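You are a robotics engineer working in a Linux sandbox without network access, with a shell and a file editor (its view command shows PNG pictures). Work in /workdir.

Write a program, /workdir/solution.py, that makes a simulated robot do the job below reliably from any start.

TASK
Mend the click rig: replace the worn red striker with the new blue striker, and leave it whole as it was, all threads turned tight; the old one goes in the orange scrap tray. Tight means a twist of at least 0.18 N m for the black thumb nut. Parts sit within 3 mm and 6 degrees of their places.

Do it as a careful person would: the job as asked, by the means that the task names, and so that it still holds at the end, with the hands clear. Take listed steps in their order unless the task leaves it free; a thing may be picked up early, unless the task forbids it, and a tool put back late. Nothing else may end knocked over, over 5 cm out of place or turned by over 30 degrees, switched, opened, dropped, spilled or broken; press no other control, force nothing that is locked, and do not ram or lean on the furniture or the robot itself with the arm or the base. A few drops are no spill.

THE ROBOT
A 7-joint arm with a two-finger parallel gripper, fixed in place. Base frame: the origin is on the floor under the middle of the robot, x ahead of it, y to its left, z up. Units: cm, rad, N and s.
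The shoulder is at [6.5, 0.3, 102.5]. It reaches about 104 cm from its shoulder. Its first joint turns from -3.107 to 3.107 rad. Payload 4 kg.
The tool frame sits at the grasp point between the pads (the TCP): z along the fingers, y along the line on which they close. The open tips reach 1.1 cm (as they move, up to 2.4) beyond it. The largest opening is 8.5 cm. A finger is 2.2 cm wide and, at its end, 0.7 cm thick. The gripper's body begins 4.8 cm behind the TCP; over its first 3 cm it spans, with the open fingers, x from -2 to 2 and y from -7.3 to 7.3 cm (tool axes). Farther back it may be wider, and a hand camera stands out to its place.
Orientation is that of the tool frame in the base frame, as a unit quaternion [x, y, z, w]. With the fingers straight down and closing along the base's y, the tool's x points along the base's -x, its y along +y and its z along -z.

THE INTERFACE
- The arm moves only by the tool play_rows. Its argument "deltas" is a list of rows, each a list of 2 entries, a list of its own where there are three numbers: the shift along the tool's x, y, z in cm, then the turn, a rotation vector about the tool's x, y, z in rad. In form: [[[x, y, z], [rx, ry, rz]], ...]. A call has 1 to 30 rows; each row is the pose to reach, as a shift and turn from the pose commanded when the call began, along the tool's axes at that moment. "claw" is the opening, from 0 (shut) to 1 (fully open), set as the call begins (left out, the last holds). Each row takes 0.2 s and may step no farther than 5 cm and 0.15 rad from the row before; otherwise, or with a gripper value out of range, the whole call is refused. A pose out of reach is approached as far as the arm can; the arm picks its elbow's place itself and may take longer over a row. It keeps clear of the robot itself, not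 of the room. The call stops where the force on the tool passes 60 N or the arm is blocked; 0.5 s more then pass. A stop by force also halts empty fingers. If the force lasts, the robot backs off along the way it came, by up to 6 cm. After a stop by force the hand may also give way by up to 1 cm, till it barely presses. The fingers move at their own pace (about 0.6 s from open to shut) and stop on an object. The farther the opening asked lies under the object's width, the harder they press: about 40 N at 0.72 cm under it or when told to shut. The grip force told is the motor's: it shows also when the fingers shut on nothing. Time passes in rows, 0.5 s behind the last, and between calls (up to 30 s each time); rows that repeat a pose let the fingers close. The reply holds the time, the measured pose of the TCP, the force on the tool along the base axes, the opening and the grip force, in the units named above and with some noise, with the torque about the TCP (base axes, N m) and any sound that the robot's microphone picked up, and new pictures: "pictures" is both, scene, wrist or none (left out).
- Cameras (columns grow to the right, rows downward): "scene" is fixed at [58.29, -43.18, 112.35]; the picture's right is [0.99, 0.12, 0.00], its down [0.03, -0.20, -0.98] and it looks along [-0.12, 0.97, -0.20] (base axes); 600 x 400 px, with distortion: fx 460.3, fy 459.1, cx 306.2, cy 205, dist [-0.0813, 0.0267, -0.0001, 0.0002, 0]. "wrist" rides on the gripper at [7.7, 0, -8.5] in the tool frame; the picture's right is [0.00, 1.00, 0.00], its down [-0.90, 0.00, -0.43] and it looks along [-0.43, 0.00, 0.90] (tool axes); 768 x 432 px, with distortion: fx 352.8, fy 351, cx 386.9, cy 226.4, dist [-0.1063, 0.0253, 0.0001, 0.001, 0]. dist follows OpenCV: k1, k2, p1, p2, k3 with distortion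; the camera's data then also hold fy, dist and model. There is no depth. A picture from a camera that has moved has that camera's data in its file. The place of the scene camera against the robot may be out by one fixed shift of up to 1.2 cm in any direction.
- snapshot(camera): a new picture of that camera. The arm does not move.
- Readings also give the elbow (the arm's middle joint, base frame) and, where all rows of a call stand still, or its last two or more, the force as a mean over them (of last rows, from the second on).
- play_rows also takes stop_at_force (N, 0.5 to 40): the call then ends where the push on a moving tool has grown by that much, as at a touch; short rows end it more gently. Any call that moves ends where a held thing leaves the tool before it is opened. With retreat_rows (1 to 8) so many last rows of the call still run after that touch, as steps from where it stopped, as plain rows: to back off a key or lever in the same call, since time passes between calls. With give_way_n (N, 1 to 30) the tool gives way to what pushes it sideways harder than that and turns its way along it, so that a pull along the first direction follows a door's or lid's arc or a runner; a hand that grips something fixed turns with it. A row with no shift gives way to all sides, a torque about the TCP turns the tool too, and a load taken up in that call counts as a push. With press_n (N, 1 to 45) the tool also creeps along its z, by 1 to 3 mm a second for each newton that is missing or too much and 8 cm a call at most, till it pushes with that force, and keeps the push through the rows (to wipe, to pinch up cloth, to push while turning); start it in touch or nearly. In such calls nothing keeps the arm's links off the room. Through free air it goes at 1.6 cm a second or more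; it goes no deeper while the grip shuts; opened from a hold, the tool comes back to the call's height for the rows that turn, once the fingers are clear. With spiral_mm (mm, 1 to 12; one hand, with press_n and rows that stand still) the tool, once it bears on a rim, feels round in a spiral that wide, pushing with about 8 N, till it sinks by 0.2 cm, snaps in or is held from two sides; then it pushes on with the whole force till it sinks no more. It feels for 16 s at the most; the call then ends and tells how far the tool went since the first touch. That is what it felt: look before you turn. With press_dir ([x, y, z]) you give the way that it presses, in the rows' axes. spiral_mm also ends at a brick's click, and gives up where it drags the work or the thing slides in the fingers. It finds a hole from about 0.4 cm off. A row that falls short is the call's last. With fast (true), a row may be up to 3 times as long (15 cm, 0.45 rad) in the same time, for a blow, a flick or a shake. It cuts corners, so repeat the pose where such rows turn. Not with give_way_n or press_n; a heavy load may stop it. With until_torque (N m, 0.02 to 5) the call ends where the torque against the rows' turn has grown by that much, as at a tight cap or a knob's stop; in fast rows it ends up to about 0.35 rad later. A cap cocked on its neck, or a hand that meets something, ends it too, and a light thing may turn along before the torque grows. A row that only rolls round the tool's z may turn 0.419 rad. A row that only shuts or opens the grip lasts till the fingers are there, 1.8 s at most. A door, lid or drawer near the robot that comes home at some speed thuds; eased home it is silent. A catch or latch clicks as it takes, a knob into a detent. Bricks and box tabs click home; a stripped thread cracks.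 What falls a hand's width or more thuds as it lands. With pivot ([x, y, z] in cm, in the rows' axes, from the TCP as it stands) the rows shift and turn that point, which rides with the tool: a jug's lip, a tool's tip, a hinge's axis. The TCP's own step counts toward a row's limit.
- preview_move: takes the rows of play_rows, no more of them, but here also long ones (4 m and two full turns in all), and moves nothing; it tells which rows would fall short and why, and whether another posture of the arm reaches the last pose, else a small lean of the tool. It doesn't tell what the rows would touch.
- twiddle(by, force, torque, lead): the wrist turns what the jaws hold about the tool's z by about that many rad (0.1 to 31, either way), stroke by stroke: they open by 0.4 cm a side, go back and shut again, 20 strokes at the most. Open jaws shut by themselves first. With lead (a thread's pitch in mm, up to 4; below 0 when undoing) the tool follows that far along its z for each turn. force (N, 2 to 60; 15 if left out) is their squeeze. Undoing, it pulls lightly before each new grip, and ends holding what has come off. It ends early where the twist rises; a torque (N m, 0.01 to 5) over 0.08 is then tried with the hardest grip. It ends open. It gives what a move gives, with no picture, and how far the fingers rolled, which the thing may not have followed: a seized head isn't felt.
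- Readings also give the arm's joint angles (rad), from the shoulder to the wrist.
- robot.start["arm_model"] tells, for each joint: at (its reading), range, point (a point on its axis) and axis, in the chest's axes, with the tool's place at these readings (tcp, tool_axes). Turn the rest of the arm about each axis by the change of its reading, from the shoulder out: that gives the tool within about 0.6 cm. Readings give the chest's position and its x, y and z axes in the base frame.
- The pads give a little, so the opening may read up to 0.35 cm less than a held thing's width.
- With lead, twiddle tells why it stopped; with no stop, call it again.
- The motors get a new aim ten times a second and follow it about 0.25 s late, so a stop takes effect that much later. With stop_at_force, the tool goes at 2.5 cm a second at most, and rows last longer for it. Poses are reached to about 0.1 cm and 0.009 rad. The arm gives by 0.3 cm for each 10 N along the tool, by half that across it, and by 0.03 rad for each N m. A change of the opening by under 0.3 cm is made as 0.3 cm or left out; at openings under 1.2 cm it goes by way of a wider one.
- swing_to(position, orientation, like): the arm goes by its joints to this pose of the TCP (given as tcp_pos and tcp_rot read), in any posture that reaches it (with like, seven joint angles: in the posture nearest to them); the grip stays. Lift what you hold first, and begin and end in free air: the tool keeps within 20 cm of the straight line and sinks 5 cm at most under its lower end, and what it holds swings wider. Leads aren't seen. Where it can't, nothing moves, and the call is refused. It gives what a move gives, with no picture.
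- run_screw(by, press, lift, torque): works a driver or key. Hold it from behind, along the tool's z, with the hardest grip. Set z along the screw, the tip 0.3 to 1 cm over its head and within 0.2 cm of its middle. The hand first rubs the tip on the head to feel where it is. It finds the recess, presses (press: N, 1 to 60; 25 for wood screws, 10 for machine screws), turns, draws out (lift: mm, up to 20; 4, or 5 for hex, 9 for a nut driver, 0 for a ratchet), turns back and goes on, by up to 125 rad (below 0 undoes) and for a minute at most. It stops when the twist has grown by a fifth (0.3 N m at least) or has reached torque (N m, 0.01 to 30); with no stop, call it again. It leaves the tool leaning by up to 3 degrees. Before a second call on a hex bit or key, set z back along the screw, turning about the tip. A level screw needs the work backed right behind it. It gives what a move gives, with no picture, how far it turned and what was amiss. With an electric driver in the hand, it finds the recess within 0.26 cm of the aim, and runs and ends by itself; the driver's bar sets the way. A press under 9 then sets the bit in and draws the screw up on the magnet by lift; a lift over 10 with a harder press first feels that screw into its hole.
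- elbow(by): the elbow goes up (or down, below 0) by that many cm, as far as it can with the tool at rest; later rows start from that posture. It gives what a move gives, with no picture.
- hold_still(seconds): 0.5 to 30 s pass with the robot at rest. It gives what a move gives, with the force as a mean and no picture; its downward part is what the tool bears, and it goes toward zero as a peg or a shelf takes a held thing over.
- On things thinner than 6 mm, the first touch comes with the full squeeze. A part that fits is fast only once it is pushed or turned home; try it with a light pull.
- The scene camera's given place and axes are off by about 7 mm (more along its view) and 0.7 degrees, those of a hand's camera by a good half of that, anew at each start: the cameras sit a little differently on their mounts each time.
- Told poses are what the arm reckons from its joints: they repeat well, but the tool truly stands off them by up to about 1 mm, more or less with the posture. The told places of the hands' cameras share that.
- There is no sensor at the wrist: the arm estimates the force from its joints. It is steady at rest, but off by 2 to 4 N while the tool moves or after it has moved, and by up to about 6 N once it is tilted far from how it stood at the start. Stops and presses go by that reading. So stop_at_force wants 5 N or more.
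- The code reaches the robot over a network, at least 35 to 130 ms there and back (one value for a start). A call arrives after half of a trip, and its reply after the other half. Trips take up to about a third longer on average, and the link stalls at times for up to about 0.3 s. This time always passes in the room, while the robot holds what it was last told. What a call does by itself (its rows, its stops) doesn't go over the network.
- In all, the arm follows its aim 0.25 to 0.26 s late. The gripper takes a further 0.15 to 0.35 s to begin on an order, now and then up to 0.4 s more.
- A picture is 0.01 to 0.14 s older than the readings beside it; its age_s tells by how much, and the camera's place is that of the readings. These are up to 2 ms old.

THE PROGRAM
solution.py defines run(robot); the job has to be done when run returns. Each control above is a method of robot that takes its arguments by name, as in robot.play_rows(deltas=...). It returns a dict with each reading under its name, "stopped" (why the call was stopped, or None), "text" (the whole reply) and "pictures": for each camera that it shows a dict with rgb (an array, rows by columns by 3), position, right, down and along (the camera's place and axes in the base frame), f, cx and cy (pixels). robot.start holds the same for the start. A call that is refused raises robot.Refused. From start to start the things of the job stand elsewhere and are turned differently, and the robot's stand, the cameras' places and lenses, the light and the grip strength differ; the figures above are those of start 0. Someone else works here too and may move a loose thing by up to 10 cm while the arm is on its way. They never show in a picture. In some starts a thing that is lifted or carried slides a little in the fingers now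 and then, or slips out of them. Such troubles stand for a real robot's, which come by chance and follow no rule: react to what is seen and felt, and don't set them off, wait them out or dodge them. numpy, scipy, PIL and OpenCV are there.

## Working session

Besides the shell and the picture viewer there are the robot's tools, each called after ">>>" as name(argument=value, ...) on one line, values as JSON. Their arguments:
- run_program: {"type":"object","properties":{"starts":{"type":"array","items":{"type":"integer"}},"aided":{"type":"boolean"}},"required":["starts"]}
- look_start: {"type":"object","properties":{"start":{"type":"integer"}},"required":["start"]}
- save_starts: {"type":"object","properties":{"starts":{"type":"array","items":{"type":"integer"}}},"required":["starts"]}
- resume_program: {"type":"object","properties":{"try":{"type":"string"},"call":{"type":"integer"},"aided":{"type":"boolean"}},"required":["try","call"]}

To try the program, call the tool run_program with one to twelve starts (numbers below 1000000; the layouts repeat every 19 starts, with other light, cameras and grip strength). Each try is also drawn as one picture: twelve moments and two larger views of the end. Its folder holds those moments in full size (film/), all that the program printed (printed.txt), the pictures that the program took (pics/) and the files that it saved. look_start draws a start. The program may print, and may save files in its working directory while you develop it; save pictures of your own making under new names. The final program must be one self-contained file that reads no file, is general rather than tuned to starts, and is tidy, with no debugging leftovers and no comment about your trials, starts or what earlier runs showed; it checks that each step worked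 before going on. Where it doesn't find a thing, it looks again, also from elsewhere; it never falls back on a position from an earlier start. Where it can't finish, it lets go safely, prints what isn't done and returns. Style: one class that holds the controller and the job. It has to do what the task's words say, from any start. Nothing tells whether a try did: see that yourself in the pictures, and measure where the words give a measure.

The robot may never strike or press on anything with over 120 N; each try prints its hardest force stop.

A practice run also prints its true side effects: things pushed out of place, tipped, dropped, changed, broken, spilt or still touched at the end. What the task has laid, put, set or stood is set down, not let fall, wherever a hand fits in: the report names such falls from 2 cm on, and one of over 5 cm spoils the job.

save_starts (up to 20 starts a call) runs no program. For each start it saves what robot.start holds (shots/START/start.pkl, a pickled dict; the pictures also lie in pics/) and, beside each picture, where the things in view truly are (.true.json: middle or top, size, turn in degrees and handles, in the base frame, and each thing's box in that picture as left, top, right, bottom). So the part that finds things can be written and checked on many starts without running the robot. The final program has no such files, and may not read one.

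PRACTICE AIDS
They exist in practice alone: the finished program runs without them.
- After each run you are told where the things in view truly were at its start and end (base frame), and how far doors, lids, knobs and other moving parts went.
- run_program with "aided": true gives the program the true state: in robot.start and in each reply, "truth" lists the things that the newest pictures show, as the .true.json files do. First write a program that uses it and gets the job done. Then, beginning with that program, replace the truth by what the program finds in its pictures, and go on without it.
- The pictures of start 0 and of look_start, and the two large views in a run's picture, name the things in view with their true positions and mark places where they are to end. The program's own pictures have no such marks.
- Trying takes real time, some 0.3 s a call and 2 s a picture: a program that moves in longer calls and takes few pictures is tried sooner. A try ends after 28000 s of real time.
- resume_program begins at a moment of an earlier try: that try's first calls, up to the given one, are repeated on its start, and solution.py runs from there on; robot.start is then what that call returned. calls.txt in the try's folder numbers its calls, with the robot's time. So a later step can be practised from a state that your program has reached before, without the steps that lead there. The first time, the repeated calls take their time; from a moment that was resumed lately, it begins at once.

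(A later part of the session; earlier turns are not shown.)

>>> run_program(starts=[2015,2017,2018,2019,2020,2023,2024,2026,2028,2030,2031,2032])

```text
start 2015: the program ran to its end; ended at 1280 s after 331 calls; force stops 0; side effects: none; picture: runs/049_start2015/film.png
truly, at the start (base frame, cm): new blue striker middle [58.0, -43.5, 79.0], turned -90.0 degrees; blue striker middle [54.0, -23.1, 82.4], turned -90.0 degrees; orange buffer middle [54.0, -19.9, 85.5], turned -90.0 degrees; orange buffer middle [54.0, -23.1, 85.5], turned -90.0 degrees; white coil block middle [54.0, -21.5, 87.7], turned -90.0 degrees; yellow clamp bar middle [54.0, -21.5, 89.3], turned -90.0 degrees; black thumb nut middle [54.0, -12.7, 90.4], turned -90.0 degrees; black thumb nut middle [54.0, -30.3, 90.4], turned -90.0 degrees; worn red striker middle [54.0, -19.9, 82.4], turned -90.0 degrees; orange scrap tray top [58.0, 4.5, 75.4], turned -90.0 degrees
truly, at the end (base frame, cm): new blue striker middle [54.0, -19.8, 82.4], turned -90.0 degrees; blue striker middle [54.0, -23.1, 82.4], turned -90.0 degrees; orange buffer middle [54.0, -19.8, 85.5], turned -90.0 degrees; orange buffer middle [54.0, -23.1, 85.5], turned -90.0 degrees; white coil block middle [54.1, -21.5, 87.7], turned -90.0 degrees; yellow clamp bar middle [54.0, -21.5, 89.3], turned -90.0 degrees; black thumb nut middle [54.0, -12.7, 90.4], turned -25.0 degrees; black thumb nut middle [54.0, -30.3, 90.4], turned -81.0 degrees; worn red striker middle [57.6, 5.3, 76.2], turned 44.0 degrees; orange scrap tray top [58.0, 4.5, 75.4], turned -90.0 degrees; left mouse button middle [55.7, -23.3, 78.9], turned to -0.0 degrees (shut 0.0, open 1.0); right mouse button middle [55.7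, -19.7, 78.9], turned to -0.0 degrees (shut 0.0, open 1.0); finished mouse middle [58.4, -21.5, 78.1], turned -90.0 degrees; white palm cover middle [62.2, -21.5, 78.6], turned -90.0 degrees; orange scrap tray middle [58.0, 4.5, 76.2], turned -90.0 degrees; leaflet middle [81.3, -30.0, 88.3], turned -99.0 degrees
truly, parts that move: left mouse button turns from 0 (shut) to 1 (open) degrees: -0 at the start, -0 to -0 on the way, -0 at the end; right mouse button turns from 0 (shut) to 1 (open) degrees: -0 at the start, -0 to -0 on the way, -0 at the end; yellow speed button slides from 0 (shut) to 1 (open) mm: -0 at the start, -0 to -0 on the way, -0 at the end; yellow thumb button slides from 0 (shut) to 1 (open) mm: -0 at the start, -0 to -0 on the way, -0 at the end; scroll wheel turns from 0 (shut) to 360 (open) degrees: -0 at the start, -0 to -0 on the way, -0 at the end
the rig is mended and the worn striker lies in the tray

start 2017: the program ran to its end; ended at 1328 s after 353 calls; force stops 0; side effects: none; picture: runs/049_start2017/film.png
truly, at the start (base frame, cm): new blue striker middle [68.0, -43.5, 79.0], turned -90.0 degrees; blue striker middle [64.0, -23.1, 82.4], turned -90.0 degrees; orange buffer middle [64.0, -19.9, 85.5], turned -90.0 degrees; orange buffer middle [64.0, -23.1, 85.5], turned -90.0 degrees; white coil block middle [64.0, -21.5, 87.7], turned -90.0 degrees; yellow clamp bar middle [64.0, -21.5, 89.3], turned -90.0 degrees; black thumb nut middle [64.0, -12.7, 90.4], turned -90.0 degrees; black thumb nut middle [64.0, -30.3, 90.4], turned -90.0 degrees; worn red striker middle [64.0, -19.9, 82.4], turned -90.0 degrees; orange scrap tray top [68.0, 4.5, 75.4], turned -90.0 degrees; right mouse button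 middle [65.7, -19.7, 78.9], turned to -0.0 degrees (shut 0.0, open 1.0); left mouse button middle [65.7, -23.3, 78.9], turned to -0.0 degrees (shut 0.0, open 1.0); yellow speed button middle [67.4, -21.5, 79.6], slid to -0.0 (shut 0.0, open 0.1); finished mouse middle [68.4, -21.5, 78.1], turned -90.0 degrees
truly, at the end (base frame, cm): new blue striker middle [64.0, -19.9, 82.4], turned -60.0 degrees; blue striker middle [64.0, -23.1, 82.4], turned -90.0 degrees; orange buffer middle [63.9, -20.0, 85.5], turned -90.0 degrees; orange buffer middle [64.0, -23.1, 85.5], turned -90.0 degrees; white coil block middle [64.0, -21.5, 87.7], turned -90.0 degrees; yellow clamp bar middle [64.0, -21.6, 89.3], turned -90.0 degrees; black thumb nut middle [64.0, -12.7, 90.4], turned -24.0 degrees; black thumb nut middle [64.0, -30.3, 90.4], turned 111.0 degrees; worn red striker middle [67.6, 5.6, 76.2], turned 43.0 degrees; orange scrap tray top [68.0, 4.5, 75.4], turned -90.0 degrees; right mouse button middle [65.7, -19.7, 78.9], turned to -0.0 degrees (shut 0.0, open 1.0); left mouse button middle [65.7, -23.3, 78.9], turned to -0.0 degrees (shut 0.0, open 1.0); finished mouse middle [68.4, -21.5, 78.1], turned -90.0 degrees; white palm cover middle [72.2, -21.5, 78.6], turned -90.0 degrees; orange scrap tray middle [68.0, 4.5, 76.2], turned -90.0 degrees
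truly, parts that move: right mouse button turns from 0 (shut) to 1 (open) degrees: -0 at the start, -0 to -0 on the way, -0 at the end; left mouse button turns from 0 (shut) to 1 (open) degrees: -0 at the start, -0 to -0 on the way, -0 at the end; yellow speed button slides from 0 (shut) to 1 (open) mm: -0 at the start, -0 to -0 on the way, -0 at the end; yellow thumb button slides from 0 (shut) to 1 (open) mm: -0 at the start, -0 to -0 on the way, -0 at the end; scroll wheel turns from 0 (shut) to 360 (open) degrees: -0 at the start, -0 to -0 on the way, -0 at the end
trying again: the right thumb nut slipped out of the fingers
the rig is mended and the worn striker lies in the tray

start 2018: the program ran to its end; ended at 1359 s after 357 calls; force stops 0; side effects: none; picture: runs/049_start2018/film.png
truly, at the start (base frame, cm): new blue striker middle [48.5, 63.0, 79.0], turned 0.0 degrees; blue striker middle [28.1, 59.0, 82.4], turned 0.0 degrees; orange buffer middle [24.9, 59.0, 85.5], turned 0.0 degrees; orange buffer middle [28.1, 59.0, 85.5], turned 0.0 degrees; white coil block middle [26.5, 59.0, 87.7], turned 0.0 degrees; yellow clamp bar middle [26.5, 59.0, 89.3], turned 0.0 degrees; black thumb nut middle [17.7, 59.0, 90.4], turned 0.0 degrees; black thumb nut middle [35.3, 59.0, 90.4], turned 0.0 degrees; worn red striker middle [24.9, 59.0, 82.4], turned 0.0 degrees; orange scrap tray top [0.5, 63.0, 75.4], turned 0.0 degrees; right mouse button middle [24.7, 60.7, 78.9], turned to -0.0 degrees (shut 0.0, open 1.0); orange scrap tray middle [0.5, 63.0, 76.2], turned 0.0 degrees; scroll wheel middle [26.5, 59.9, 78.6], turned to -0.0 degrees (shut 0.0, open 360.0)
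truly, at the end (base frame, cm): new blue striker middle [24.9, 59.0, 82.4], turned 15.0 degrees; blue striker middle [28.1, 59.0, 82.4], turned 0.0 degrees; orange buffer middle [24.9, 59.0, 85.5], turned 0.0 degrees; orange buffer middle [28.1, 59.0, 85.5], turned 0.0 degrees; white coil block middle [26.5, 58.9, 87.7], turned 0.0 degrees; yellow clamp bar middle [26.5, 59.0, 89.3], turned 0.0 degrees; black thumb nut middle [17.7, 59.0, 90.4], turned 62.0 degrees; black thumb nut middle [35.3, 59.0, 90.4], turned 14.0 degrees; worn red striker middle [-0.6, 62.6, 76.2], turned 134.0 degrees; orange scrap tray top [0.5, 63.0, 75.4], turned 0.0 degrees; scroll wheel middle [26.5, 59.9, 78.6], turned to -0.0 degrees (shut 0.0, open 360.0); left mouse button middle [28.3, 60.7, 78.9], turned to -0.0 degrees (shut 0.0, open 1.0); right mouse button middle [24.7, 60.7, 78.9], turned to -0.0 degrees (shut 0.0, open 1.0); finished mouse middle [26.5, 63.3, 78.1], turned 0.0 degrees; white palm cover middle [26.5, 67.2, 78.6], turned 0.0 degrees; orange scrap tray middle [0.5, 63.0, 76.2], turned 0.0 degrees
truly, parts that move: right mouse button turns from 0 (shut) to 1 (open) degrees: -0 at the start, -0 to -0 on the way, -0 at the end; scroll wheel turns from 0 (shut) to 360 (open) degrees: -0 at the start, -0 to -0 on the way, -0 at the end; left mouse button turns from 0 (shut) to 1 (open) degrees: -0 at the start, -0 to -0 on the way, -0 at the end; yellow speed button slides from 0 (shut) to 1 (open) mm: -0 at the start, -0 to -0 on the way, -0 at the end; yellow thumb button slides from 0 (shut) to 1 (open) mm: -0 at the start, -0 to -0 on the way, -0 at the end
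the rig is mended and the worn striker lies in the tray

start 2019: the program ran to its end; ended at 1326 s after 332 calls; force stops 0; side effects: none; picture: runs/049_start2019/film.png
truly, at the start (base frame, cm): new blue striker middle [48.5, 63.0, 79.0], turned 0.0 degrees; blue striker middle [28.1, 59.0, 82.4], turned 0.0 degrees; orange buffer middle [24.9, 59.0, 85.5], turned 0.0 degrees; orange buffer middle [28.1, 59.0, 85.5], turned 0.0 degrees; white coil block middle [26.5, 59.0, 87.7], turned 0.0 degrees; yellow clamp bar middle [26.5, 59.0, 89.3], turned 0.0 degrees; black thumb nut middle [17.7, 59.0, 90.4], turned 0.0 degrees; black thumb nut middle [35.3, 59.0, 90.4], turned 0.0 degrees; worn red striker middle [24.9, 59.0, 82.4], turned 0.0 degrees
truly, at the end (base frame, cm): new blue striker middle [24.9, 59.0, 82.4], turned 15.0 degrees; blue striker middle [28.1, 59.0, 82.4], turned 0.0 degrees; orange buffer middle [24.9, 59.0, 85.5], turned 0.0 degrees; orange buffer middle [28.1, 59.0, 85.5], turned 0.0 degrees; white coil block middle [26.5, 59.0, 87.7], turned 0.0 degrees; yellow clamp bar middle [26.6, 59.0, 89.3], turned 0.0 degrees; black thumb nut middle [17.7, 59.0, 90.4], turned 77.0 degrees; black thumb nut middle [35.3, 59.0, 90.4], turned 13.0 degrees; worn red striker middle [-0.6, 62.6, 76.2], turned 134.0 degrees; right mouse button middle [24.7, 60.7, 78.9], turned to -0.0 degrees (shut 0.0, open 1.0); left mouse button middle [28.3, 60.7, 78.9], turned to -0.0 degrees (shut 0.0, open 1.0); finished mouse middle [26.5, 63.3, 78.1], turned 0.0 degrees; white palm cover middle [26.5, 67.2, 78.6], turned 0.0 degrees; orange scrap tray middle [0.6, 63.1, 76.2], turned 0.0 degrees
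truly, parts that move: left mouse button turns from 0 (shut) to 1 (open) degrees: -0 at the start, -0 to -0 on the way, -0 at the end; right mouse button turns from 0 (shut) to 1 (open) degrees: -0 at the start, -0 to -0 on the way, -0 at the end; yellow speed button slides from 0 (shut) to 1 (open) mm: -0 at the start, -0 to -0 on the way, -0 at the end; yellow thumb button slides from 0 (shut) to 1 (open) mm: -0 at the start, -0 to -0 on the way, -0 at the end; scroll wheel turns from 0 (shut) to 360 (open) degrees: -0 at the start, -0 to -0 on the way, -0 at the end
the rig is mended and the worn striker lies in the tray

start 2020: the program ran to its end; ended at 1433 s after 390 calls; force stops 0; side effects: none; picture: runs/049_start2020/film.png
truly, at the start (base frame, cm): new blue striker middle [71.8, 17.3, 79.0], turned -45.0 degrees; blue striker middle [54.5, 28.9, 82.4], turned -45.0 degrees; orange buffer middle [52.3, 31.2, 85.5], turned -45.0 degrees; orange buffer middle [54.5, 28.9, 85.5], turned -45.0 degrees; white coil block middle [53.4, 30.1, 87.7], turned -45.0 degrees; yellow clamp bar middle [53.4, 30.1, 89.3], turned -45.0 degrees; black thumb nut middle [47.2, 36.3, 90.4], turned -45.0 degrees; black thumb nut middle [59.6, 23.8, 90.4], turned -45.0 degrees; worn red striker middle [52.3, 31.2, 82.4], turned -45.0 degrees; orange scrap tray top [37.8, 51.3, 75.4], turned -45.0 degrees; left mouse button middle [55.9, 30.0, 78.9], turned to -0.0 degrees (shut 0.0, open 1.0)
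truly, at the end (base frame, cm): new blue striker middle [52.2, 31.2, 82.4], turned -171.0 degrees; blue striker middle [54.5, 28.9, 82.4], turned -45.0 degrees; orange buffer middle [52.3, 31.2, 85.5], turned -45.0 degrees; orange buffer middle [54.5, 28.9, 85.5], turned -45.0 degrees; white coil block middle [53.5, 30.0, 87.7], turned -45.0 degrees; yellow clamp bar middle [53.4, 30.0, 89.3], turned -45.0 degrees; black thumb nut middle [47.2, 36.3, 90.4], turned 36.0 degrees; black thumb nut middle [59.6, 23.8, 90.4], turned -24.0 degrees; worn red striker middle [36.6, 51.6, 76.2], turned 90.0 degrees; orange scrap tray top [37.8, 51.3, 75.4], turned -45.0 degrees; left mouse button middle [55.9, 30.0, 78.9], turned to -0.0 degrees (shut 0.0, open 1.0); right mouse button middle [53.3, 32.5, 78.9], turned to -0.0 degrees (shut 0.0, open 1.0); finished mouse middle [56.5, 33.1, 78.1], turned -45.0 degrees; white palm cover middle [59.2, 35.9, 78.6], turned -45.0 degrees; orange scrap tray middle [37.8, 51.3, 76.2], turned -45.0 degrees
truly, parts that move: left mouse button turns from 0 (shut) to 1 (open) degrees: -0 at the start, -0 to -0 on the way, -0 at the end; yellow speed button slides from 0 (shut) to 1 (open) mm: -0 at the start, -0 to -0 on the way, -0 at the end; right mouse button turns from 0 (shut) to 1 (open) degrees: -0 at the start, -0 to -0 on the way, -0 at the end; yellow thumb button slides from 0 (shut) to 1 (open) mm: -0 at the start, -0 to -0 on the way, -0 at the end; scroll wheel turns from 0 (shut) to 360 (open) degrees: -0 at the start, -0 to -0 on the way, -0 at the end
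trying again: the new striker slipped out of the fingers
the rig is mended and the worn striker lies in the tray

start 2023: the program ran to its end; ended at 1333 s after 350 calls; force stops 0; side effects: none; picture: runs/049_start2023/film.png
truly, at the start (base frame, cm): new blue striker middle [71.8, 17.3, 79.0], turned -45.0 degrees; blue striker middle [54.5, 28.9, 82.4], turned -45.0 degrees; orange buffer middle [52.3, 31.2, 85.5], turned -45.0 degrees; orange buffer middle [54.5, 28.9, 85.5], turned -45.0 degrees; white coil block middle [53.4, 30.1, 87.7], turned -45.0 degrees; yellow clamp bar middle [53.4, 30.1, 89.3], turned -45.0 degrees; black thumb nut middle [47.2, 36.3, 90.4], turned -45.0 degrees; black thumb nut middle [59.6, 23.8, 90.4], turned -45.0 degrees; worn red striker middle [52.3, 31.2, 82.4], turned -45.0 degrees; orange scrap tray top [37.8, 51.3, 75.4], turned -45.0 degrees
truly, at the end (base frame, cm): new blue striker middle [52.3, 31.2, 82.4], turned -45.0 degrees; blue striker middle [54.5, 28.9, 82.4], turned -45.0 degrees; orange buffer middle [52.3, 31.2, 85.5], turned -45.0 degrees; orange buffer middle [54.5, 28.9, 85.5], turned -45.0 degrees; white coil block middle [53.5, 30.0, 87.7], turned -45.0 degrees; yellow clamp bar middle [53.5, 30.0, 89.3], turned -45.0 degrees; black thumb nut middle [47.2, 36.3, 90.4], turned 44.0 degrees; black thumb nut middle [59.6, 23.8, 90.4], turned -8.0 degrees; worn red striker middle [36.9, 51.3, 76.2], turned -90.0 degrees; orange scrap tray top [37.9, 51.3, 75.4], turned -45.0 degrees; right mouse button middle [53.3, 32.5, 78.9], turned to -0.0 degrees (shut 0.0, open 1.0); left mouse button middle [55.9, 30.0, 78.9], turned to -0.0 degrees (shut 0.0, open 1.0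); finished mouse middle [56.5, 33.1, 78.1], turned -45.0 degrees; white palm cover middle [59.2, 35.9, 78.6], turned -45.0 degrees; orange scrap tray middle [37.9, 51.3, 76.2], turned -45.0 degrees; leaflet middle [65.4, 55.0, 88.3], turned -48.0 degrees
truly, parts that move: left mouse button turns from 0 (shut) to 1 (open) degrees: -0 at the start, -0 to -0 on the way, -0 at the end; yellow speed button slides from 0 (shut) to 1 (open) mm: -0 at the start, -0 to -0 on the way, -0 at the end; right mouse button turns from 0 (shut) to 1 (open) degrees: -0 at the start, -0 to -0 on the way, -0 at the end; yellow thumb button slides from 0 (shut) to 1 (open) mm: -0 at the start, -0 to -0 on the way, -0 at the end; scroll wheel turns from 0 (shut) to 360 (open) degrees: -0 at the start, -0 to -0 on the way, -0 at the end
trying again: the fingers missed the clamp bar
the rig is mended and the worn striker lies in the tray

start 2024: the program ran to its end; ended at 1304 s after 333 calls; force stops 0; side effects: none; picture: runs/049_start2024/film.png
truly, at the start (base frame, cm): new blue striker middle [64.7, 31.5, 79.0], turned -45.0 degrees; blue striker middle [47.4, 43.1, 82.4], turned -45.0 degrees; orange buffer middle [45.2, 45.3, 85.5], turned -45.0 degrees; orange buffer middle [47.4, 43.1, 85.5], turned -45.0 degrees; white coil block middle [46.3, 44.2, 87.7], turned -45.0 degrees; yellow clamp bar middle [46.3, 44.2, 89.3], turned -45.0 degrees; black thumb nut middle [40.1, 50.4, 90.4], turned -45.0 degrees; black thumb nut middle [52.5, 38.0, 90.4], turned -45.0 degrees; worn red striker middle [45.2, 45.3, 82.4], turned -45.0 degrees; orange scrap tray top [34.6, 58.5, 75.4], turned -125.0 degrees
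truly, at the end (base frame, cm): new blue striker middle [45.2, 45.3, 82.4], turned -45.0 degrees; blue striker middle [47.4, 43.1, 82.4], turned -45.0 degrees; white coil block middle [46.4, 44.1, 87.7], turned -45.0 degrees; yellow clamp bar middle [46.3, 44.2, 89.3], turned -45.0 degrees; black thumb nut middle [40.1, 50.4, 90.4], turned 52.0 degrees; black thumb nut middle [52.5, 38.0, 90.4], turned 10.0 degrees; worn red striker middle [33.6, 58.1, 76.2], turned -65.0 degrees; orange scrap tray top [34.6, 58.5, 75.4], turned -125.0 degrees; left mouse button middle [48.8, 44.1, 78.9], turned to -0.0 degrees (shut 0.0, open 1.0); right mouse button middle [46.2, 46.7, 78.9], turned to -0.0 degrees (shut 0.0, open 1.0); finished mouse middle [49.4, 47.3, 78.1], turned -45.0 degrees; white palm cover middle [52.1, 50.0, 78.6], turned -45.0 degrees; orange scrap tray middle [34.6, 58.5, 76.2], turned -125.0 degrees; leaflet middle [62.8, 70.2, 88.3], turned -33.0 degrees
truly, parts that move: right mouse button turns from 0 (shut) to 1 (open) degrees: -0 at the start, -0 to -0 on the way, -0 at the end; left mouse button turns from 0 (shut) to 1 (open) degrees: -0 at the start, -0 to -0 on the way, -0 at the end; yellow speed button slides from 0 (shut) to 1 (open) mm: -0 at the start, -0 to -0 on the way, -0 at the end; yellow thumb button slides from 0 (shut) to 1 (open) mm: -0 at the start, -0 to -0 on the way, -0 at the end; scroll wheel turns from 0 (shut) to 360 (open) degrees: -0 at the start, -0 to -0 on the way, -0 at the end
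the rig is mended and the worn striker lies in the tray

start 2026: the program ran to its end; ended at 1306 s after 334 calls; force stops 0; side effects: none; picture: runs/049_start2026/film.png
truly, at the start (base frame, cm): new blue striker middle [68.2, 20.9, 79.0], turned -45.0 degrees; blue striker middle [51.0, 32.5, 82.4], turned -45.0 degrees; white coil block middle [49.9, 33.6, 87.7], turned -45.0 degrees; yellow clamp bar middle [49.9, 33.6, 89.3], turned -45.0 degrees; black thumb nut middle [43.6, 39.8, 90.4], turned -45.0 degrees; black thumb nut middle [56.1, 27.4, 90.4], turned -45.0 degrees; worn red striker middle [48.7, 34.7, 82.4], turned -45.0 degrees; orange scrap tray top [34.3, 54.8, 75.4], turned -45.0 degrees; right mouse button middle [49.8, 36.1, 78.9], turned to -0.0 degrees (shut 0.0, open 1.0); left mouse button middle [52.3, 33.5, 78.9], turned to -0.0 degrees (shut 0.0, open 1.0); finished mouse middle [52.9, 36.7, 78.1], turned -45.0 degrees; white palm cover middle [55.7, 39.4, 78.6], turned -45.0 degrees
truly, at the end (base frame, cm): new blue striker middle [48.7, 34.7, 82.4], turned -45.0 degrees; blue striker middle [51.0, 32.5, 82.4], turned -45.0 degrees; orange buffer middle [48.7, 34.7, 85.5], turned -45.0 degrees; white coil block middle [49.9, 33.6, 87.7], turned -45.0 degrees; yellow clamp bar middle [50.0, 33.6, 89.3], turned -45.0 degrees; black thumb nut middle [43.6, 39.8, 90.4], turned 33.0 degrees; black thumb nut middle [56.1, 27.4, 90.4], turned -17.0 degrees; worn red striker middle [33.2, 55.6, 76.2], turned 88.0 degrees; orange scrap tray top [34.3, 54.8, 75.4], turned -45.0 degrees; right mouse button middle [49.8, 36.1, 78.9], turned to -0.0 degrees (shut 0.0, open 1.0); left mouse button middle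 [52.3, 33.5, 78.9], turned to -0.0 degrees (shut 0.0, open 1.0); finished mouse middle [52.9, 36.7, 78.1], turned -45.0 degrees; white palm cover middle [55.7, 39.4, 78.6], turned -45.0 degrees; orange scrap tray middle [34.3, 54.8, 76.2], turned -45.0 degrees
truly, parts that move: right mouse button turns from 0 (shut) to 1 (open) degrees: -0 at the start, -0 to -0 on the way, -0 at the end; left mouse button turns from 0 (shut) to 1 (open) degrees: -0 at the start, -0 to -0 on the way, -0 at the end; yellow speed button slides from 0 (shut) to 1 (open) mm: -0 at the start, -0 to -0 on the way, -0 at the end; yellow thumb button slides from 0 (shut) to 1 (open) mm: -0 at the start, -0 to -0 on the way, -0 at the end; scroll wheel turns from 0 (shut) to 360 (open) degrees: -0 at the start, -0 to -0 on the way, -0 at the end
the rig is mended and the worn striker lies in the tray

start 2028: the program ran to its end; ended at 1311 s after 350 calls; force stops 0; side effects: none; picture: runs/049_start2028/film.png
truly, at the start (base frame, cm): new blue striker middle [58.0, -33.5, 79.0], turned -90.0 degrees; blue striker middle [54.0, -13.1, 82.4], turned -90.0 degrees; orange buffer middle [54.0, -9.9, 85.5], turned -90.0 degrees; orange buffer middle [54.0, -13.1, 85.5], turned -90.0 degrees; white coil block middle [54.0, -11.5, 87.7], turned -90.0 degrees; yellow clamp bar middle [54.0, -11.5, 89.3], turned -90.0 degrees; black thumb nut middle [54.0, -2.7, 90.4], turned -90.0 degrees; black thumb nut middle [54.0, -20.3, 90.4], turned -90.0 degrees; worn red striker middle [54.0, -9.9, 82.4], turned -90.0 degrees; orange scrap tray top [53.4, 6.4, 75.4], turned -16.0 degrees; orange scrap tray middle [53.4, 6.4, 76.2], turned -16.0 degrees
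truly, at the end (base frame, cm): new blue striker middle [54.0, -9.9, 82.4], turned -90.0 degrees; blue striker middle [54.0, -13.1, 82.4], turned -90.0 degrees; orange buffer middle [54.0, -10.0, 85.5], turned -112.0 degrees; orange buffer middle [54.0, -13.1, 85.5], turned -90.0 degrees; white coil block middle [54.1, -11.5, 87.7], turned -90.0 degrees; yellow clamp bar middle [53.9, -11.5, 89.3], turned -90.0 degrees; black thumb nut middle [54.0, -2.7, 90.4], turned -7.0 degrees; black thumb nut middle [54.0, -20.3, 90.4], turned -70.0 degrees; worn red striker middle [53.3, 7.3, 76.2], turned 28.0 degrees; orange scrap tray top [53.4, 6.3, 75.4], turned -16.0 degrees; left mouse button middle [55.7, -13.3, 78.9], turned to -0.0 degrees (shut 0.0, open 1.0); right mouse button middle [55.7, -9.7, 78.9], turned to -0.0 degrees (shut 0.0, open 1.0); finished mouse middle [58.4, -11.5, 78.1], turned -90.0 degrees; white palm cover middle [62.2, -11.5, 78.6], turned -90.0 degrees; orange scrap tray middle [53.4, 6.3, 76.2], turned -16.0 degrees
truly, parts that move: left mouse button turns from 0 (shut) to 1 (open) degrees: -0 at the start, -0 to -0 on the way, -0 at the end; right mouse button turns from 0 (shut) to 1 (open) degrees: -0 at the start, -0 to -0 on the way, -0 at the end; yellow speed button slides from 0 (shut) to 1 (open) mm: -0 at the start, -0 to -0 on the way, -0 at the end; yellow thumb button slides from 0 (shut) to 1 (open) mm: -0 at the start, -0 to -0 on the way, -0 at the end; scroll wheel turns from 0 (shut) to 360 (open) degrees: -0 at the start, -0 to -0 on the way, -0 at the end
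trying again: the coil block is no longer where it was seen
the rig is mended and the worn striker lies in the tray

start 2030: the program ran to its end; ended at 1289 s after 330 calls; force stops 0; side effects: none; picture: runs/049_start2030/film.png
truly, at the start (base frame, cm): new blue striker middle [20.9, -75.3, 79.0], turned -135.0 degrees; blue striker middle [32.5, -58.1, 82.4], turned -135.0 degrees; orange buffer middle [34.7, -55.8, 85.5], turned -135.0 degrees; orange buffer middle [32.5, -58.1, 85.5], turned -135.0 degrees; white coil block middle [33.6, -56.9, 87.7], turned -135.0 degrees; yellow clamp bar middle [33.6, -56.9, 89.3], turned -135.0 degrees; black thumb nut middle [39.8, -50.7, 90.4], turned -135.0 degrees; black thumb nut middle [27.4, -63.1, 90.4], turned -135.0 degrees; worn red striker middle [34.7, -55.8, 82.4], turned -135.0 degrees; orange scrap tray top [54.8, -41.4, 75.4], turned -135.0 degrees
truly, at the end (base frame, cm): new blue striker middle [34.7, -55.8, 82.4], turned -120.0 degrees; blue striker middle [32.5, -58.1, 82.4], turned -135.0 degrees; orange buffer middle [34.7, -55.8, 85.5], turned -135.0 degrees; orange buffer middle [32.5, -58.1, 85.5], turned -135.0 degrees; white coil block middle [33.6, -57.0, 87.7], turned -135.0 degrees; yellow clamp bar middle [33.6, -57.0, 89.3], turned -135.0 degrees; black thumb nut middle [39.8, -50.7, 90.4], turned -69.0 degrees; black thumb nut middle [27.4, -63.1, 90.4], turned -122.0 degrees; worn red striker middle [54.9, -40.1, 76.2], turned 180.0 degrees; orange scrap tray top [54.8, -41.4, 75.4], turned -135.0 degrees; right mouse button middle [36.1, -56.8, 78.9], turned to -0.0 degrees (shut 0.0, open 1.0); left mouse button middle [33.5, -59.4, 78.9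], turned to -0.0 degrees (shut 0.0, open 1.0); finished mouse middle [36.7, -60.0, 78.1], turned -135.0 degrees; white palm cover middle [39.4, -62.7, 78.6], turned -135.0 degrees; orange scrap tray middle [54.8, -41.4, 76.2], turned -135.0 degrees
truly, parts that move: left mouse button turns from 0 (shut) to 1 (open) degrees: -0 at the start, -0 to -0 on the way, -0 at the end; right mouse button turns from 0 (shut) to 1 (open) degrees: -0 at the start, -0 to -0 on the way, -0 at the end; yellow speed button slides from 0 (shut) to 1 (open) mm: -0 at the start, -0 to -0 on the way, -0 at the end; yellow thumb button slides from 0 (shut) to 1 (open) mm: -0 at the start, -0 to -0 on the way, -0 at the end; scroll wheel turns from 0 (shut) to 360 (open) degrees: -0 at the start, -0 to -0 on the way, -0 at the end
the rig is mended and the worn striker lies in the tray

start 2031: the program ran to its end; ended at 1307 s after 331 calls; force stops 0; side effects: none; picture: runs/049_start2031/film.png
truly, at the start (base frame, cm): new blue striker middle [82.4, 13.8, 79.0], turned -45.0 degrees; blue striker middle [65.1, 25.4, 82.4], turned -45.0 degrees; orange buffer middle [62.9, 27.6, 85.5], turned -45.0 degrees; orange buffer middle [65.1, 25.4, 85.5], turned -45.0 degrees; white coil block middle [64.0, 26.5, 87.7], turned -45.0 degrees; yellow clamp bar middle [64.0, 26.5, 89.3], turned -45.0 degrees; black thumb nut middle [57.8, 32.7, 90.4], turned -45.0 degrees; black thumb nut middle [70.2, 20.3, 90.4], turned -45.0 degrees; worn red striker middle [62.9, 27.6, 82.4], turned -45.0 degrees; orange scrap tray top [48.4, 47.7, 75.4], turned -45.0 degrees
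truly, at the end (base frame, cm): new blue striker middle [62.9, 27.7, 82.4], turned -30.0 degrees; blue striker middle [65.1, 25.4, 82.4], turned -45.0 degrees; orange buffer middle [62.9, 27.7, 85.5], turned -23.0 degrees; orange buffer middle [65.1, 25.4, 85.5], turned -45.0 degrees; white coil block middle [64.1, 26.5, 87.7], turned -45.0 degrees; yellow clamp bar middle [64.0, 26.5, 89.3], turned -45.0 degrees; black thumb nut middle [57.8, 32.7, 90.4], turned 11.0 degrees; black thumb nut middle [70.2, 20.3, 90.4], turned -32.0 degrees; worn red striker middle [47.5, 47.9, 76.2], turned 91.0 degrees; orange scrap tray top [48.5, 47.7, 75.4], turned -45.0 degrees; left mouse button middle [66.5, 26.4, 78.9], turned to -0.0 degrees (shut 0.0, open 1.0); right mouse button middle [63.9, 29.0, 78.9], turned to -0.0 degrees (shut 0.0, open 1.0); finished mouse middle [67.1, 29.6, 78.1], turned -45.0 degrees; white palm cover middle [69.8, 32.3, 78.6], turned -45.0 degrees; orange scrap tray middle [48.5, 47.7, 76.2], turned -45.0 degrees
truly, parts that move: left mouse button turns from 0 (shut) to 1 (open) degrees: -0 at the start, -0 to -0 on the way, -0 at the end; right mouse button turns from 0 (shut) to 1 (open) degrees: -0 at the start, -0 to -0 on the way, -0 at the end; yellow speed button slides from 0 (shut) to 1 (open) mm: -0 at the start, -0 to -0 on the way, -0 at the end; yellow thumb button slides from 0 (shut) to 1 (open) mm: -0 at the start, -0 to -0 on the way, -0 at the end; scroll wheel turns from 0 (shut) to 360 (open) degrees: -0 at the start, -0 to -0 on the way, -0 at the end
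the rig is mended and the worn striker lies in the tray

start 2032: the program ran to its end; ended at 1475 s after 426 calls; force stops 0; side effects: none; picture: runs/049_start2032/film.png
truly, at the start (base frame, cm): new blue striker middle [48.5, 63.0, 79.0], turned 0.0 degrees; blue striker middle [28.1, 59.0, 82.4], turned 0.0 degrees; orange buffer middle [24.9, 59.0, 85.5], turned 0.0 degrees; white coil block middle [26.5, 59.0, 87.7], turned 0.0 degrees; yellow clamp bar middle [26.5, 59.0, 89.3], turned 0.0 degrees; black thumb nut middle [17.7, 59.0, 90.4], turned 0.0 degrees; black thumb nut middle [35.3, 59.0, 90.4], turned 0.0 degrees; worn red striker middle [24.9, 59.0, 82.4], turned 0.0 degrees; orange scrap tray top [0.5, 63.0, 75.4], turned 0.0 degrees
truly, at the end (base frame, cm): new blue striker middle [24.9, 59.0, 82.4], turned 15.0 degrees; blue striker middle [28.1, 59.0, 82.4], turned 0.0 degrees; orange buffer middle [24.9, 59.0, 85.5], turned 0.0 degrees; orange buffer middle [28.1, 59.0, 85.5], turned 0.0 degrees; white coil block middle [26.5, 59.0, 87.7], turned 0.0 degrees; yellow clamp bar middle [26.5, 59.1, 89.3], turned 0.0 degrees; black thumb nut middle [17.7, 59.0, 90.4], turned 58.0 degrees; black thumb nut middle [35.3, 59.0, 90.4], turned 11.0 degrees; worn red striker middle [-0.4, 62.3, 76.2], turned -46.0 degrees; orange scrap tray top [0.5, 63.1, 75.4], turned 0.0 degrees; right mouse button middle [24.7, 60.7, 78.9], turned to -0.0 degrees (shut 0.0, open 1.0); left mouse button middle [28.3, 60.7, 78.9], turned to -0.0 degrees (shut 0.0, open 1.0); finished mouse middle [26.5, 63.3, 78.1], turned 0.0 degrees; white palm cover middle [26.5, 67.2, 78.6], turned 0.0 degrees; orange scrap tray middle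 [0.5, 63.1, 76.2], turned 0.0 degrees; leaflet middle [29.9, 88.9, 88.3], turned -1.0 degrees
truly, parts that move: right mouse button turns from 0 (shut) to 1 (open) degrees: -0 at the start, -0 to -0 on the way, -0 at the end; left mouse button turns from 0 (shut) to 1 (open) degrees: -0 at the start, -0 to -0 on the way, -0 at the end; yellow speed button slides from 0 (shut) to 1 (open) mm: -0 at the start, -0 to -0 on the way, -0 at the end; yellow thumb button slides from 0 (shut) to 1 (open) mm: -0 at the start, -0 to -0 on the way, -0 at the end; scroll wheel turns from 0 (shut) to 360 (open) degrees: -0 at the start, -0 to -0 on the way, -0 at the end
trying again: the coil block slipped out of the fingers
trying again: the coil block slipped out of the fingers
trying again: the coil block slipped out of the fingers
trying again: the coil block slipped out of the fingers
the rig is mended and the worn striker lies in the tray
```

View /workdir/runs/049_start2024/film.png

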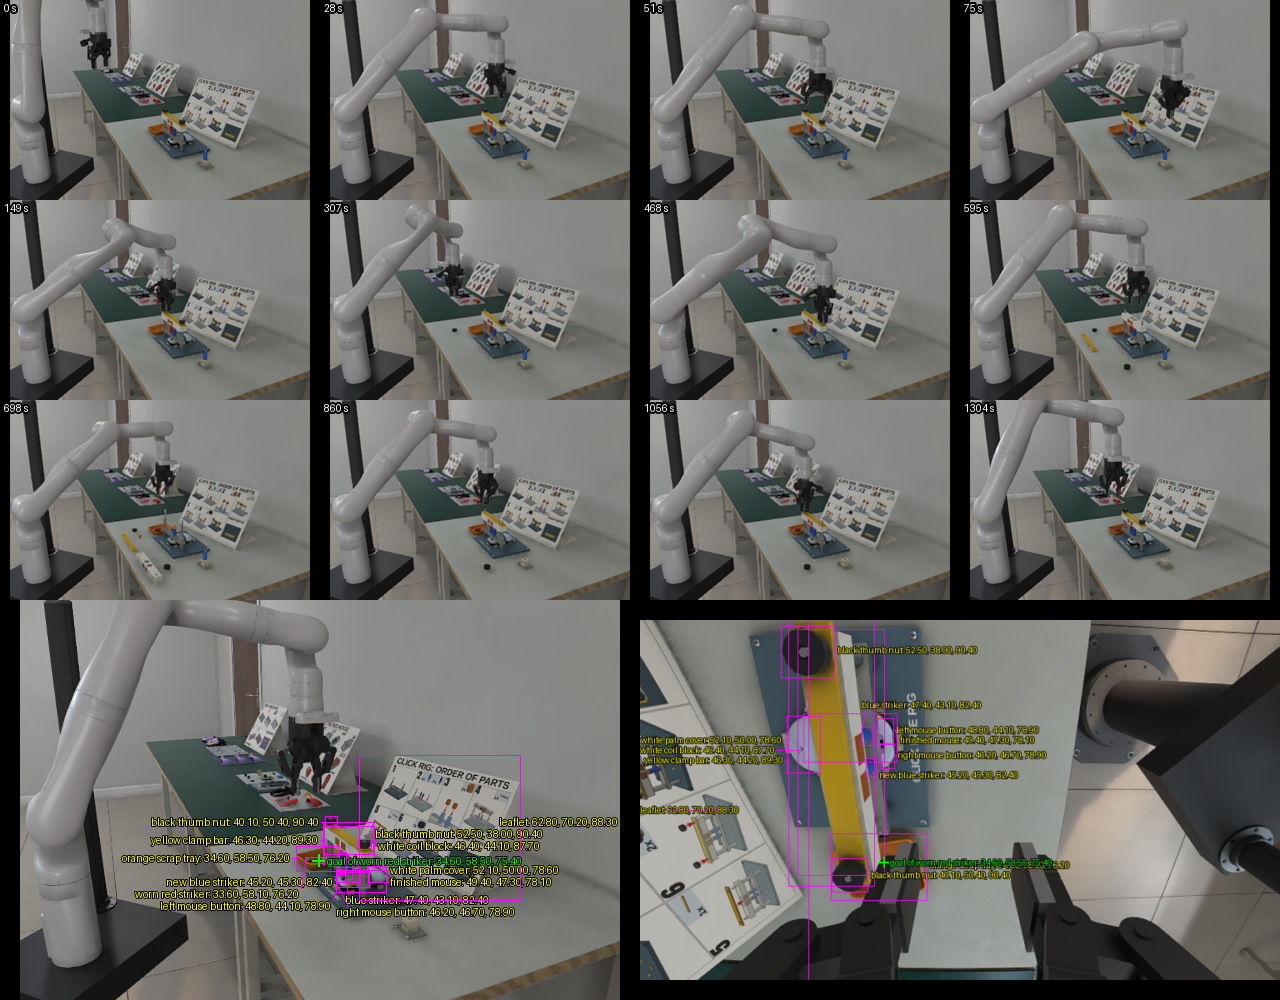

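View /workdir/runs/049_start2032/film.png

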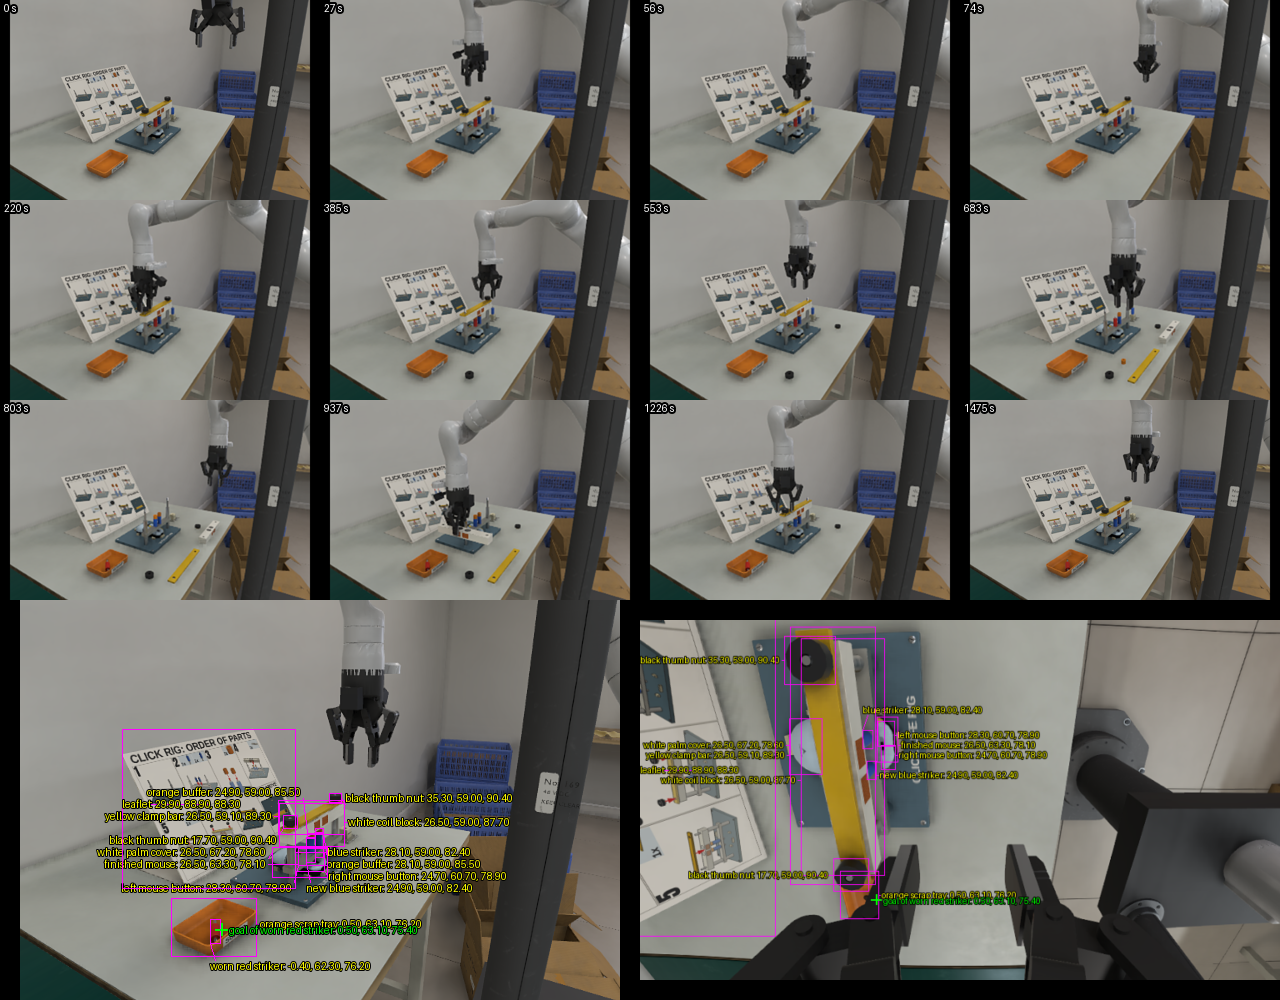

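```bash
cd /workdir; ls runs/049_start2032 runs/049_start2032/pics | head -120; cat dev/slips.py; grep -n "left the tool" runs/049_*/calls.txt | cut -c1-260; head -c 1500 runs/049_start2032/calls.txt
```

```text
runs/049_start2032:
calls.txt
film
film.png
pics
printed.txt
solution.py

runs/049_start2032/pics:
000_scene.json
000_scene.png
000_wrist.json
000_wrist.png
007_wrist.json
007_wrist.png
011_wrist.json
011_wrist.png
015_wrist.json
015_wrist.png
019_wrist.json
019_wrist.png
023_wrist.json
023_wrist.png
026_wrist.json
026_wrist.png
030_wrist.json
030_wrist.png
043_wrist.json
043_wrist.png
047_wrist.json
047_wrist.png
050_wrist.json
050_wrist.png
055_wrist.json
055_wrist.png
069_wrist.json
069_wrist.png
070_wrist.json
070_wrist.png
079_wrist.json
079_wrist.png
083_wrist.json
083_wrist.png
098_wrist.json
098_wrist.png
099_wrist.json
099_wrist.png
108_wrist.json
108_wrist.png
112_wrist.json
112_wrist.png
121_wrist.json
121_wrist.png
130_wrist.json
130_wrist.png
134_wrist.json
134_wrist.png
144_wrist.json
144_wrist.png
148_wrist.json
148_wrist.png
159_wrist.json
159_wrist.png
163_wrist.json
163_wrist.png
172_wrist.json
172_wrist.png
181_wrist.json
181_wrist.png
184_wrist.json
184_wrist.png
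188_wrist.json
188_wrist.png
199_wrist.json
199_wrist.png
200_wrist.json
200_wrist.png
209_wrist.json
209_wrist.png
210_wrist.json
210_wrist.png
213_wrist.json
213_wrist.png
217_wrist.json
217_wrist.png
222_wrist.json
222_wrist.png
227_wrist.json
227_wrist.png
236_wrist.json
236_wrist.png
237_wrist.json
237_wrist.png
240_wrist.json
240_wrist.png
244_wrist.json
244_wrist.png
253_wrist.json
253_wrist.png
258_wrist.json
258_wrist.png
261_wrist.json
261_wrist.png
265_wrist.json
265_wrist.png
269_wrist.json
269_wrist.png
278_wrist.json
278_wrist.png
281_wrist.json
281_wrist.png
284_wrist.json
284_wrist.png
289_wrist.json
289_wrist.png
293_wrist.json
293_wrist.png
297_wrist.json
297_wrist.png
308_wrist.json
import sys, pickle, glob; sys.path.insert(0,'/tmp')
from S import *
for f in sorted(glob.glob('runs/*/log.pkl')):
    try: log,cal=pickle.load(open(f,'rb'))
    except Exception: continue
    if cal is None or cal[0] is None: continue
    rig=cal[0]
    for k,(n,kw,r) in enumerate(log):
        if n!='preview_move' and 'left the tool' in (r.get('stopped') or ''):
            j=k
            while j>0 and not ((log[j][0]=='play_rows' and 'claw' in log[j][1]) or log[j][0]=='twiddle'): j-=1
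            p0=carry(inv(rig),log[j][2]['tcp_pos']); p=carry(inv(rig),r['tcp_pos'])
            print(f.split('/')[1],k,n[:5],f"w{log[j][2]['width']:.1f}",'from',p0.round(0),'at',p.round(0),f"dt {r['time']-log[j][2]['time']:.1f}", r.get('sound',''), [l for l in r['text'].split('\n') if 'sound' in l or 'thud' in l])
1 2.0 s swing_to
2 4.5 s swing_to
3 14.1 s swing_to
4 16.6 s swing_to
5 17.7 s hold_still
6 17.8 s snapshot
7 20.0 s swing_to
8 21.1 s hold_still
9 21.2 s snapshot
10 26.6 s swing_to
11 27.7 s hold_still
12 27.8 s snapshot
13 33.0 s swing_to
14 34.1 s hold_still
15 34.2 s snapshot
16 44.2 s swing_to
17 45.3 s hold_still
18 45.4 s snapshot
19 47.6 s swing_to
20 48.7 s hold_still
21 48.8 s snapshot
22 50.6 s swing_to
23 51.7 s hold_still
24 51.8 s snapshot
25 54.9 s play_rows
26 56.1 s play_rows
27 60.6 s play_rows
28 61.6 s play_rows
29 63.6 s play_rows
30 64.6 s play_rows
31 66.1 s play_rows
32 68.1 s swing_to
33 69.2 s hold_still
34 69.3 s snapshot
35 73.0 s swing_to
36 74.1 s hold_still
37 74.2 s snapshot
38 76.4 s swing_to
39 77.5 s hold_still
40 77.6 s snapshot
41 79.0 s play_rows
42 80.0 s swing_to
43 81.0 s play_rows
44 81.1 s snapshot
45 82.1 s play_rows
46 84.6 s play_rows
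47 147.9 s twiddle
48 219.8 s twiddle
49 287.8 s twiddle
50 290.2 s play_rows
51 290.4 s preview_move
52 290.5 s preview_move
53 290.7 s preview_move
54 294.7 s play_rows
55 294.8 s snapshot
56 295.0 s snapshot
57 296.9 s play_rows
58 299.5 s play_rows
59 300.7 s play_rows
60 302.6 s play_rows
61 304.5 s play_rows
62 315.2 s swing_to
63 316.3 s hold_still
64 316.4 s snapshot
65 317.4 s play_rows
66 318.6 s swing_to
67 319.6 s play_rows
68 319.7 s snapshot
69 320.7 s play_rows
70 323.1 s play_rows
71 384.9 s twiddle
72 457.2 s twiddle
73 525.8 s twiddle
74 528.2 s play_rows
75 528.4 s preview_move
76
```

```bash
cd /workdir; cat dev/mont.py; sed -n 222,345p runs/049_start2032/calls.txt | awk '{printf "%s:%s %s | ", $1,$2,substr($4,1,5)}'; echo; ls runs/049_start2032/pics/*.png | tail -45 | xargs -n1 basename | tr '\n' ' '; echo; ls runs/049_start2024/pics/*.png | tail -25 | xargs -n1 basename | tr '\n' ' '; ls runs/049_start2024/film
```

```text
import sys, cv2, numpy as np
def mont(files, out, cols=2, scale=1.0):
    ims=[cv2.imread(f) if isinstance(f,str) else f for f in files]
    h=max(i.shape[0] for i in ims); w=max(i.shape[1] for i in ims)
    ims=[cv2.copyMakeBorder(i,0,h-i.shape[0],0,w-i.shape[1],cv2.BORDER_CONSTANT) for i in ims]
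    while len(ims)%cols: ims.append(ims[0]*0)
    m=np.vstack([np.hstack(ims[i:i+cols]) for i in range(0,len(ims),cols)])
    if scale!=1: m=cv2.resize(m,None,fx=scale,fy=scale,interpolation=cv2.INTER_CUBIC if scale>1 else cv2.INTER_AREA)
    cv2.imwrite(out,m)
if __name__=='__main__':
    mont(sys.argv[4:], sys.argv[1], int(sys.argv[2]), float(sys.argv[3]))
222:743.1 play_ | 223:745.9 play_ | 224:746.1 previ | 225:746.3 previ | 226:751.1 play_ | 227:752.3 play_ | 228:752.4 snaps | 229:754.5 play_ | 230:761.1 play_ | 231:763.0 play_ | 232:763.1 snaps | 233:764.4 play_ | 234:766.6 play_ | 235:766.8 snaps | 236:768.0 play_ | 237:770.3 swing | 238:771.4 hold_ | 239:771.5 snaps | 240:772.6 play_ | 241:773.5 swing | 242:776.1 play_ | 243:776.2 snaps | 244:777.5 play_ | 245:780.0 play_ | 246:782.4 play_ | 247:783.8 play_ | 248:784.0 previ | 249:784.1 previ | 250:785.2 play_ | 251:788.6 play_ | 252:788.7 snaps | 253:790.8 play_ | 254:796.0 play_ | 255:796.1 snaps | 256:797.4 play_ | 257:799.2 play_ | 258:799.3 snaps | 259:800.6 play_ | 260:802.8 swing | 261:803.9 hold_ | 262:804.0 snaps | 263:805.6 play_ | 264:806.5 swing | 265:809.0 play_ | 266:809.0 snaps | 267:810.5 play_ | 268:813.5 play_ | 269:815.2 play_ | 270:815.3 snaps | 271:816.9 play_ | 272:817.1 previ | 273:817.2 previ | 274:818.2 play_ | 275:821.5 play_ | 276:822.9 play_ | 277:824.5 play_ | 278:825.3 play_ | 279:826.2 swing | 280:827.3 hold_ | 281:827.4 snaps | 282:833.7 swing | 283:834.8 hold_ | 284:834.9 snaps | 285:844.4 swing | 286:845.5 hold_ | 287:845.6 snaps | 288:846.9 play_ | 289:851.9 swing | 290:854.1 play_ | 291:854.2 snaps | 292:856.6 play_ | 293:859.6 play_ | 294:861.0 play_ | 295:862.4 play_ | 296:864.8 previ | 297:865.0 previ | 298:866.0 play_ | 299:870.6 play_ | 300:872.2 play_ | 301:874.0 play_ |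 302:876.8 play_ | 303:878.3 play_ | 304:881.7 play_ | 305:883.7 play_ | 306:887.1 swing | 307:888.2 hold_ | 308:888.3 snaps | 309:890.0 play_ | 310:895.2 swing | 311:897.6 play_ | 312:897.8 snaps | 313:899.2 play_ | 314:902.2 play_ | 315:903.9 play_ | 316:904.0 snaps | 317:905.5 play_ | 318:905.7 previ | 319:905.9 previ | 320:907.1 play_ | 321:908.5 play_ | 322:910.1 play_ | 323:911.5 play_ | 324:916.6 swing | 325:917.7 hold_ | 326:917.8 snaps | 327:919.2 play_ | 328:924.5 swing | 329:926.9 play_ | 330:927.0 snaps | 331:928.4 play_ | 332:931.4 play_ | 333:933.3 play_ | 334:933.4 snaps | 335:935.0 play_ | 336:935.2 previ | 337:935.4 previ | 338:937.0 play_ | 339:941.0 play_ | 340:941.1 snaps | 341:943.2 play_ | 342:949.9 play_ | 343:956.2 play_ | 344:956.4 snaps | 345:957.7 play_ | 
227_wrist.png 236_wrist.png 237_wrist.png 240_wrist.png 244_wrist.png 253_wrist.png 258_wrist.png 261_wrist.png 265_wrist.png 269_wrist.png 278_wrist.png 281_wrist.png 284_wrist.png 289_wrist.png 293_wrist.png 297_wrist.png 308_wrist.png 311_wrist.png 315_wrist.png 319_wrist.png 336_wrist.png 341_wrist.png 345_wrist.png 355_wrist.png 359_wrist.png 363_wrist.png 370_wrist.png 374_wrist.png 377_wrist.png 381_wrist.png 385_wrist.png 389_wrist.png 395_wrist.png 400_wrist.png 403_wrist.png 407_wrist.png 411_wrist.png 420_wrist.png 423_wrist.png 432_wrist.png 436_wrist.png 440_wrist.png 449_wrist.png 452_wrist.png 460_wrist.png 
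250_wrist.png 253_wrist.png 256_wrist.png 260_wrist.png 265_wrist.png 269_wrist.png 275_wrist.png 279_wrist.png 282_wrist.png 286_wrist.png 290_wrist.png 295_wrist.png 301_wrist.png 304_wrist.png 307_wrist.png 311_wrist.png 315_wrist.png 325_wrist.png 328_wrist.png 337_wrist.png 341_wrist.png 345_wrist.png 354_wrist.png 357_wrist.png 365_wrist.png 00_0s.png
01_28s.png
02_51s.png
03_75s.png
04_149s.png
05_307s.png
06_468s.png
07_595s.png
08_698s.png
09_860s.png
10_1056s.png
11_1304s.png
```

```bash
cd /workdir; P=runs/049_start2032/pics; python3 dev/mont.py v/m1.png 3 0.6 $P/{297,308,311,315,319,336,341,345,355,359,363,370}_wrist.png; A=runs/049_start2024/pics; B=runs/049_start2026/pics; ls $B/*.png | tail -18 | xargs -n1 basename | tr '\n' ' '; python3 dev/mont.py v/m2.png 3 0.6 $A/{275,279,295}_wrist.png $(ls $B/*.png | tail -19 | head -1) $(ls $B/*.png | tail -18 | head -1) $(ls $B/*.png | tail -14 | head -1)
```

```text
278_wrist.png 281_wrist.png 286_wrist.png 290_wrist.png 294_wrist.png 300_wrist.png 304_wrist.png 307_wrist.png 311_wrist.png 315_wrist.png 325_wrist.png 328_wrist.png 337_wrist.png 341_wrist.png 345_wrist.png 354_wrist.png 357_wrist.png 365_wrist.png 
```

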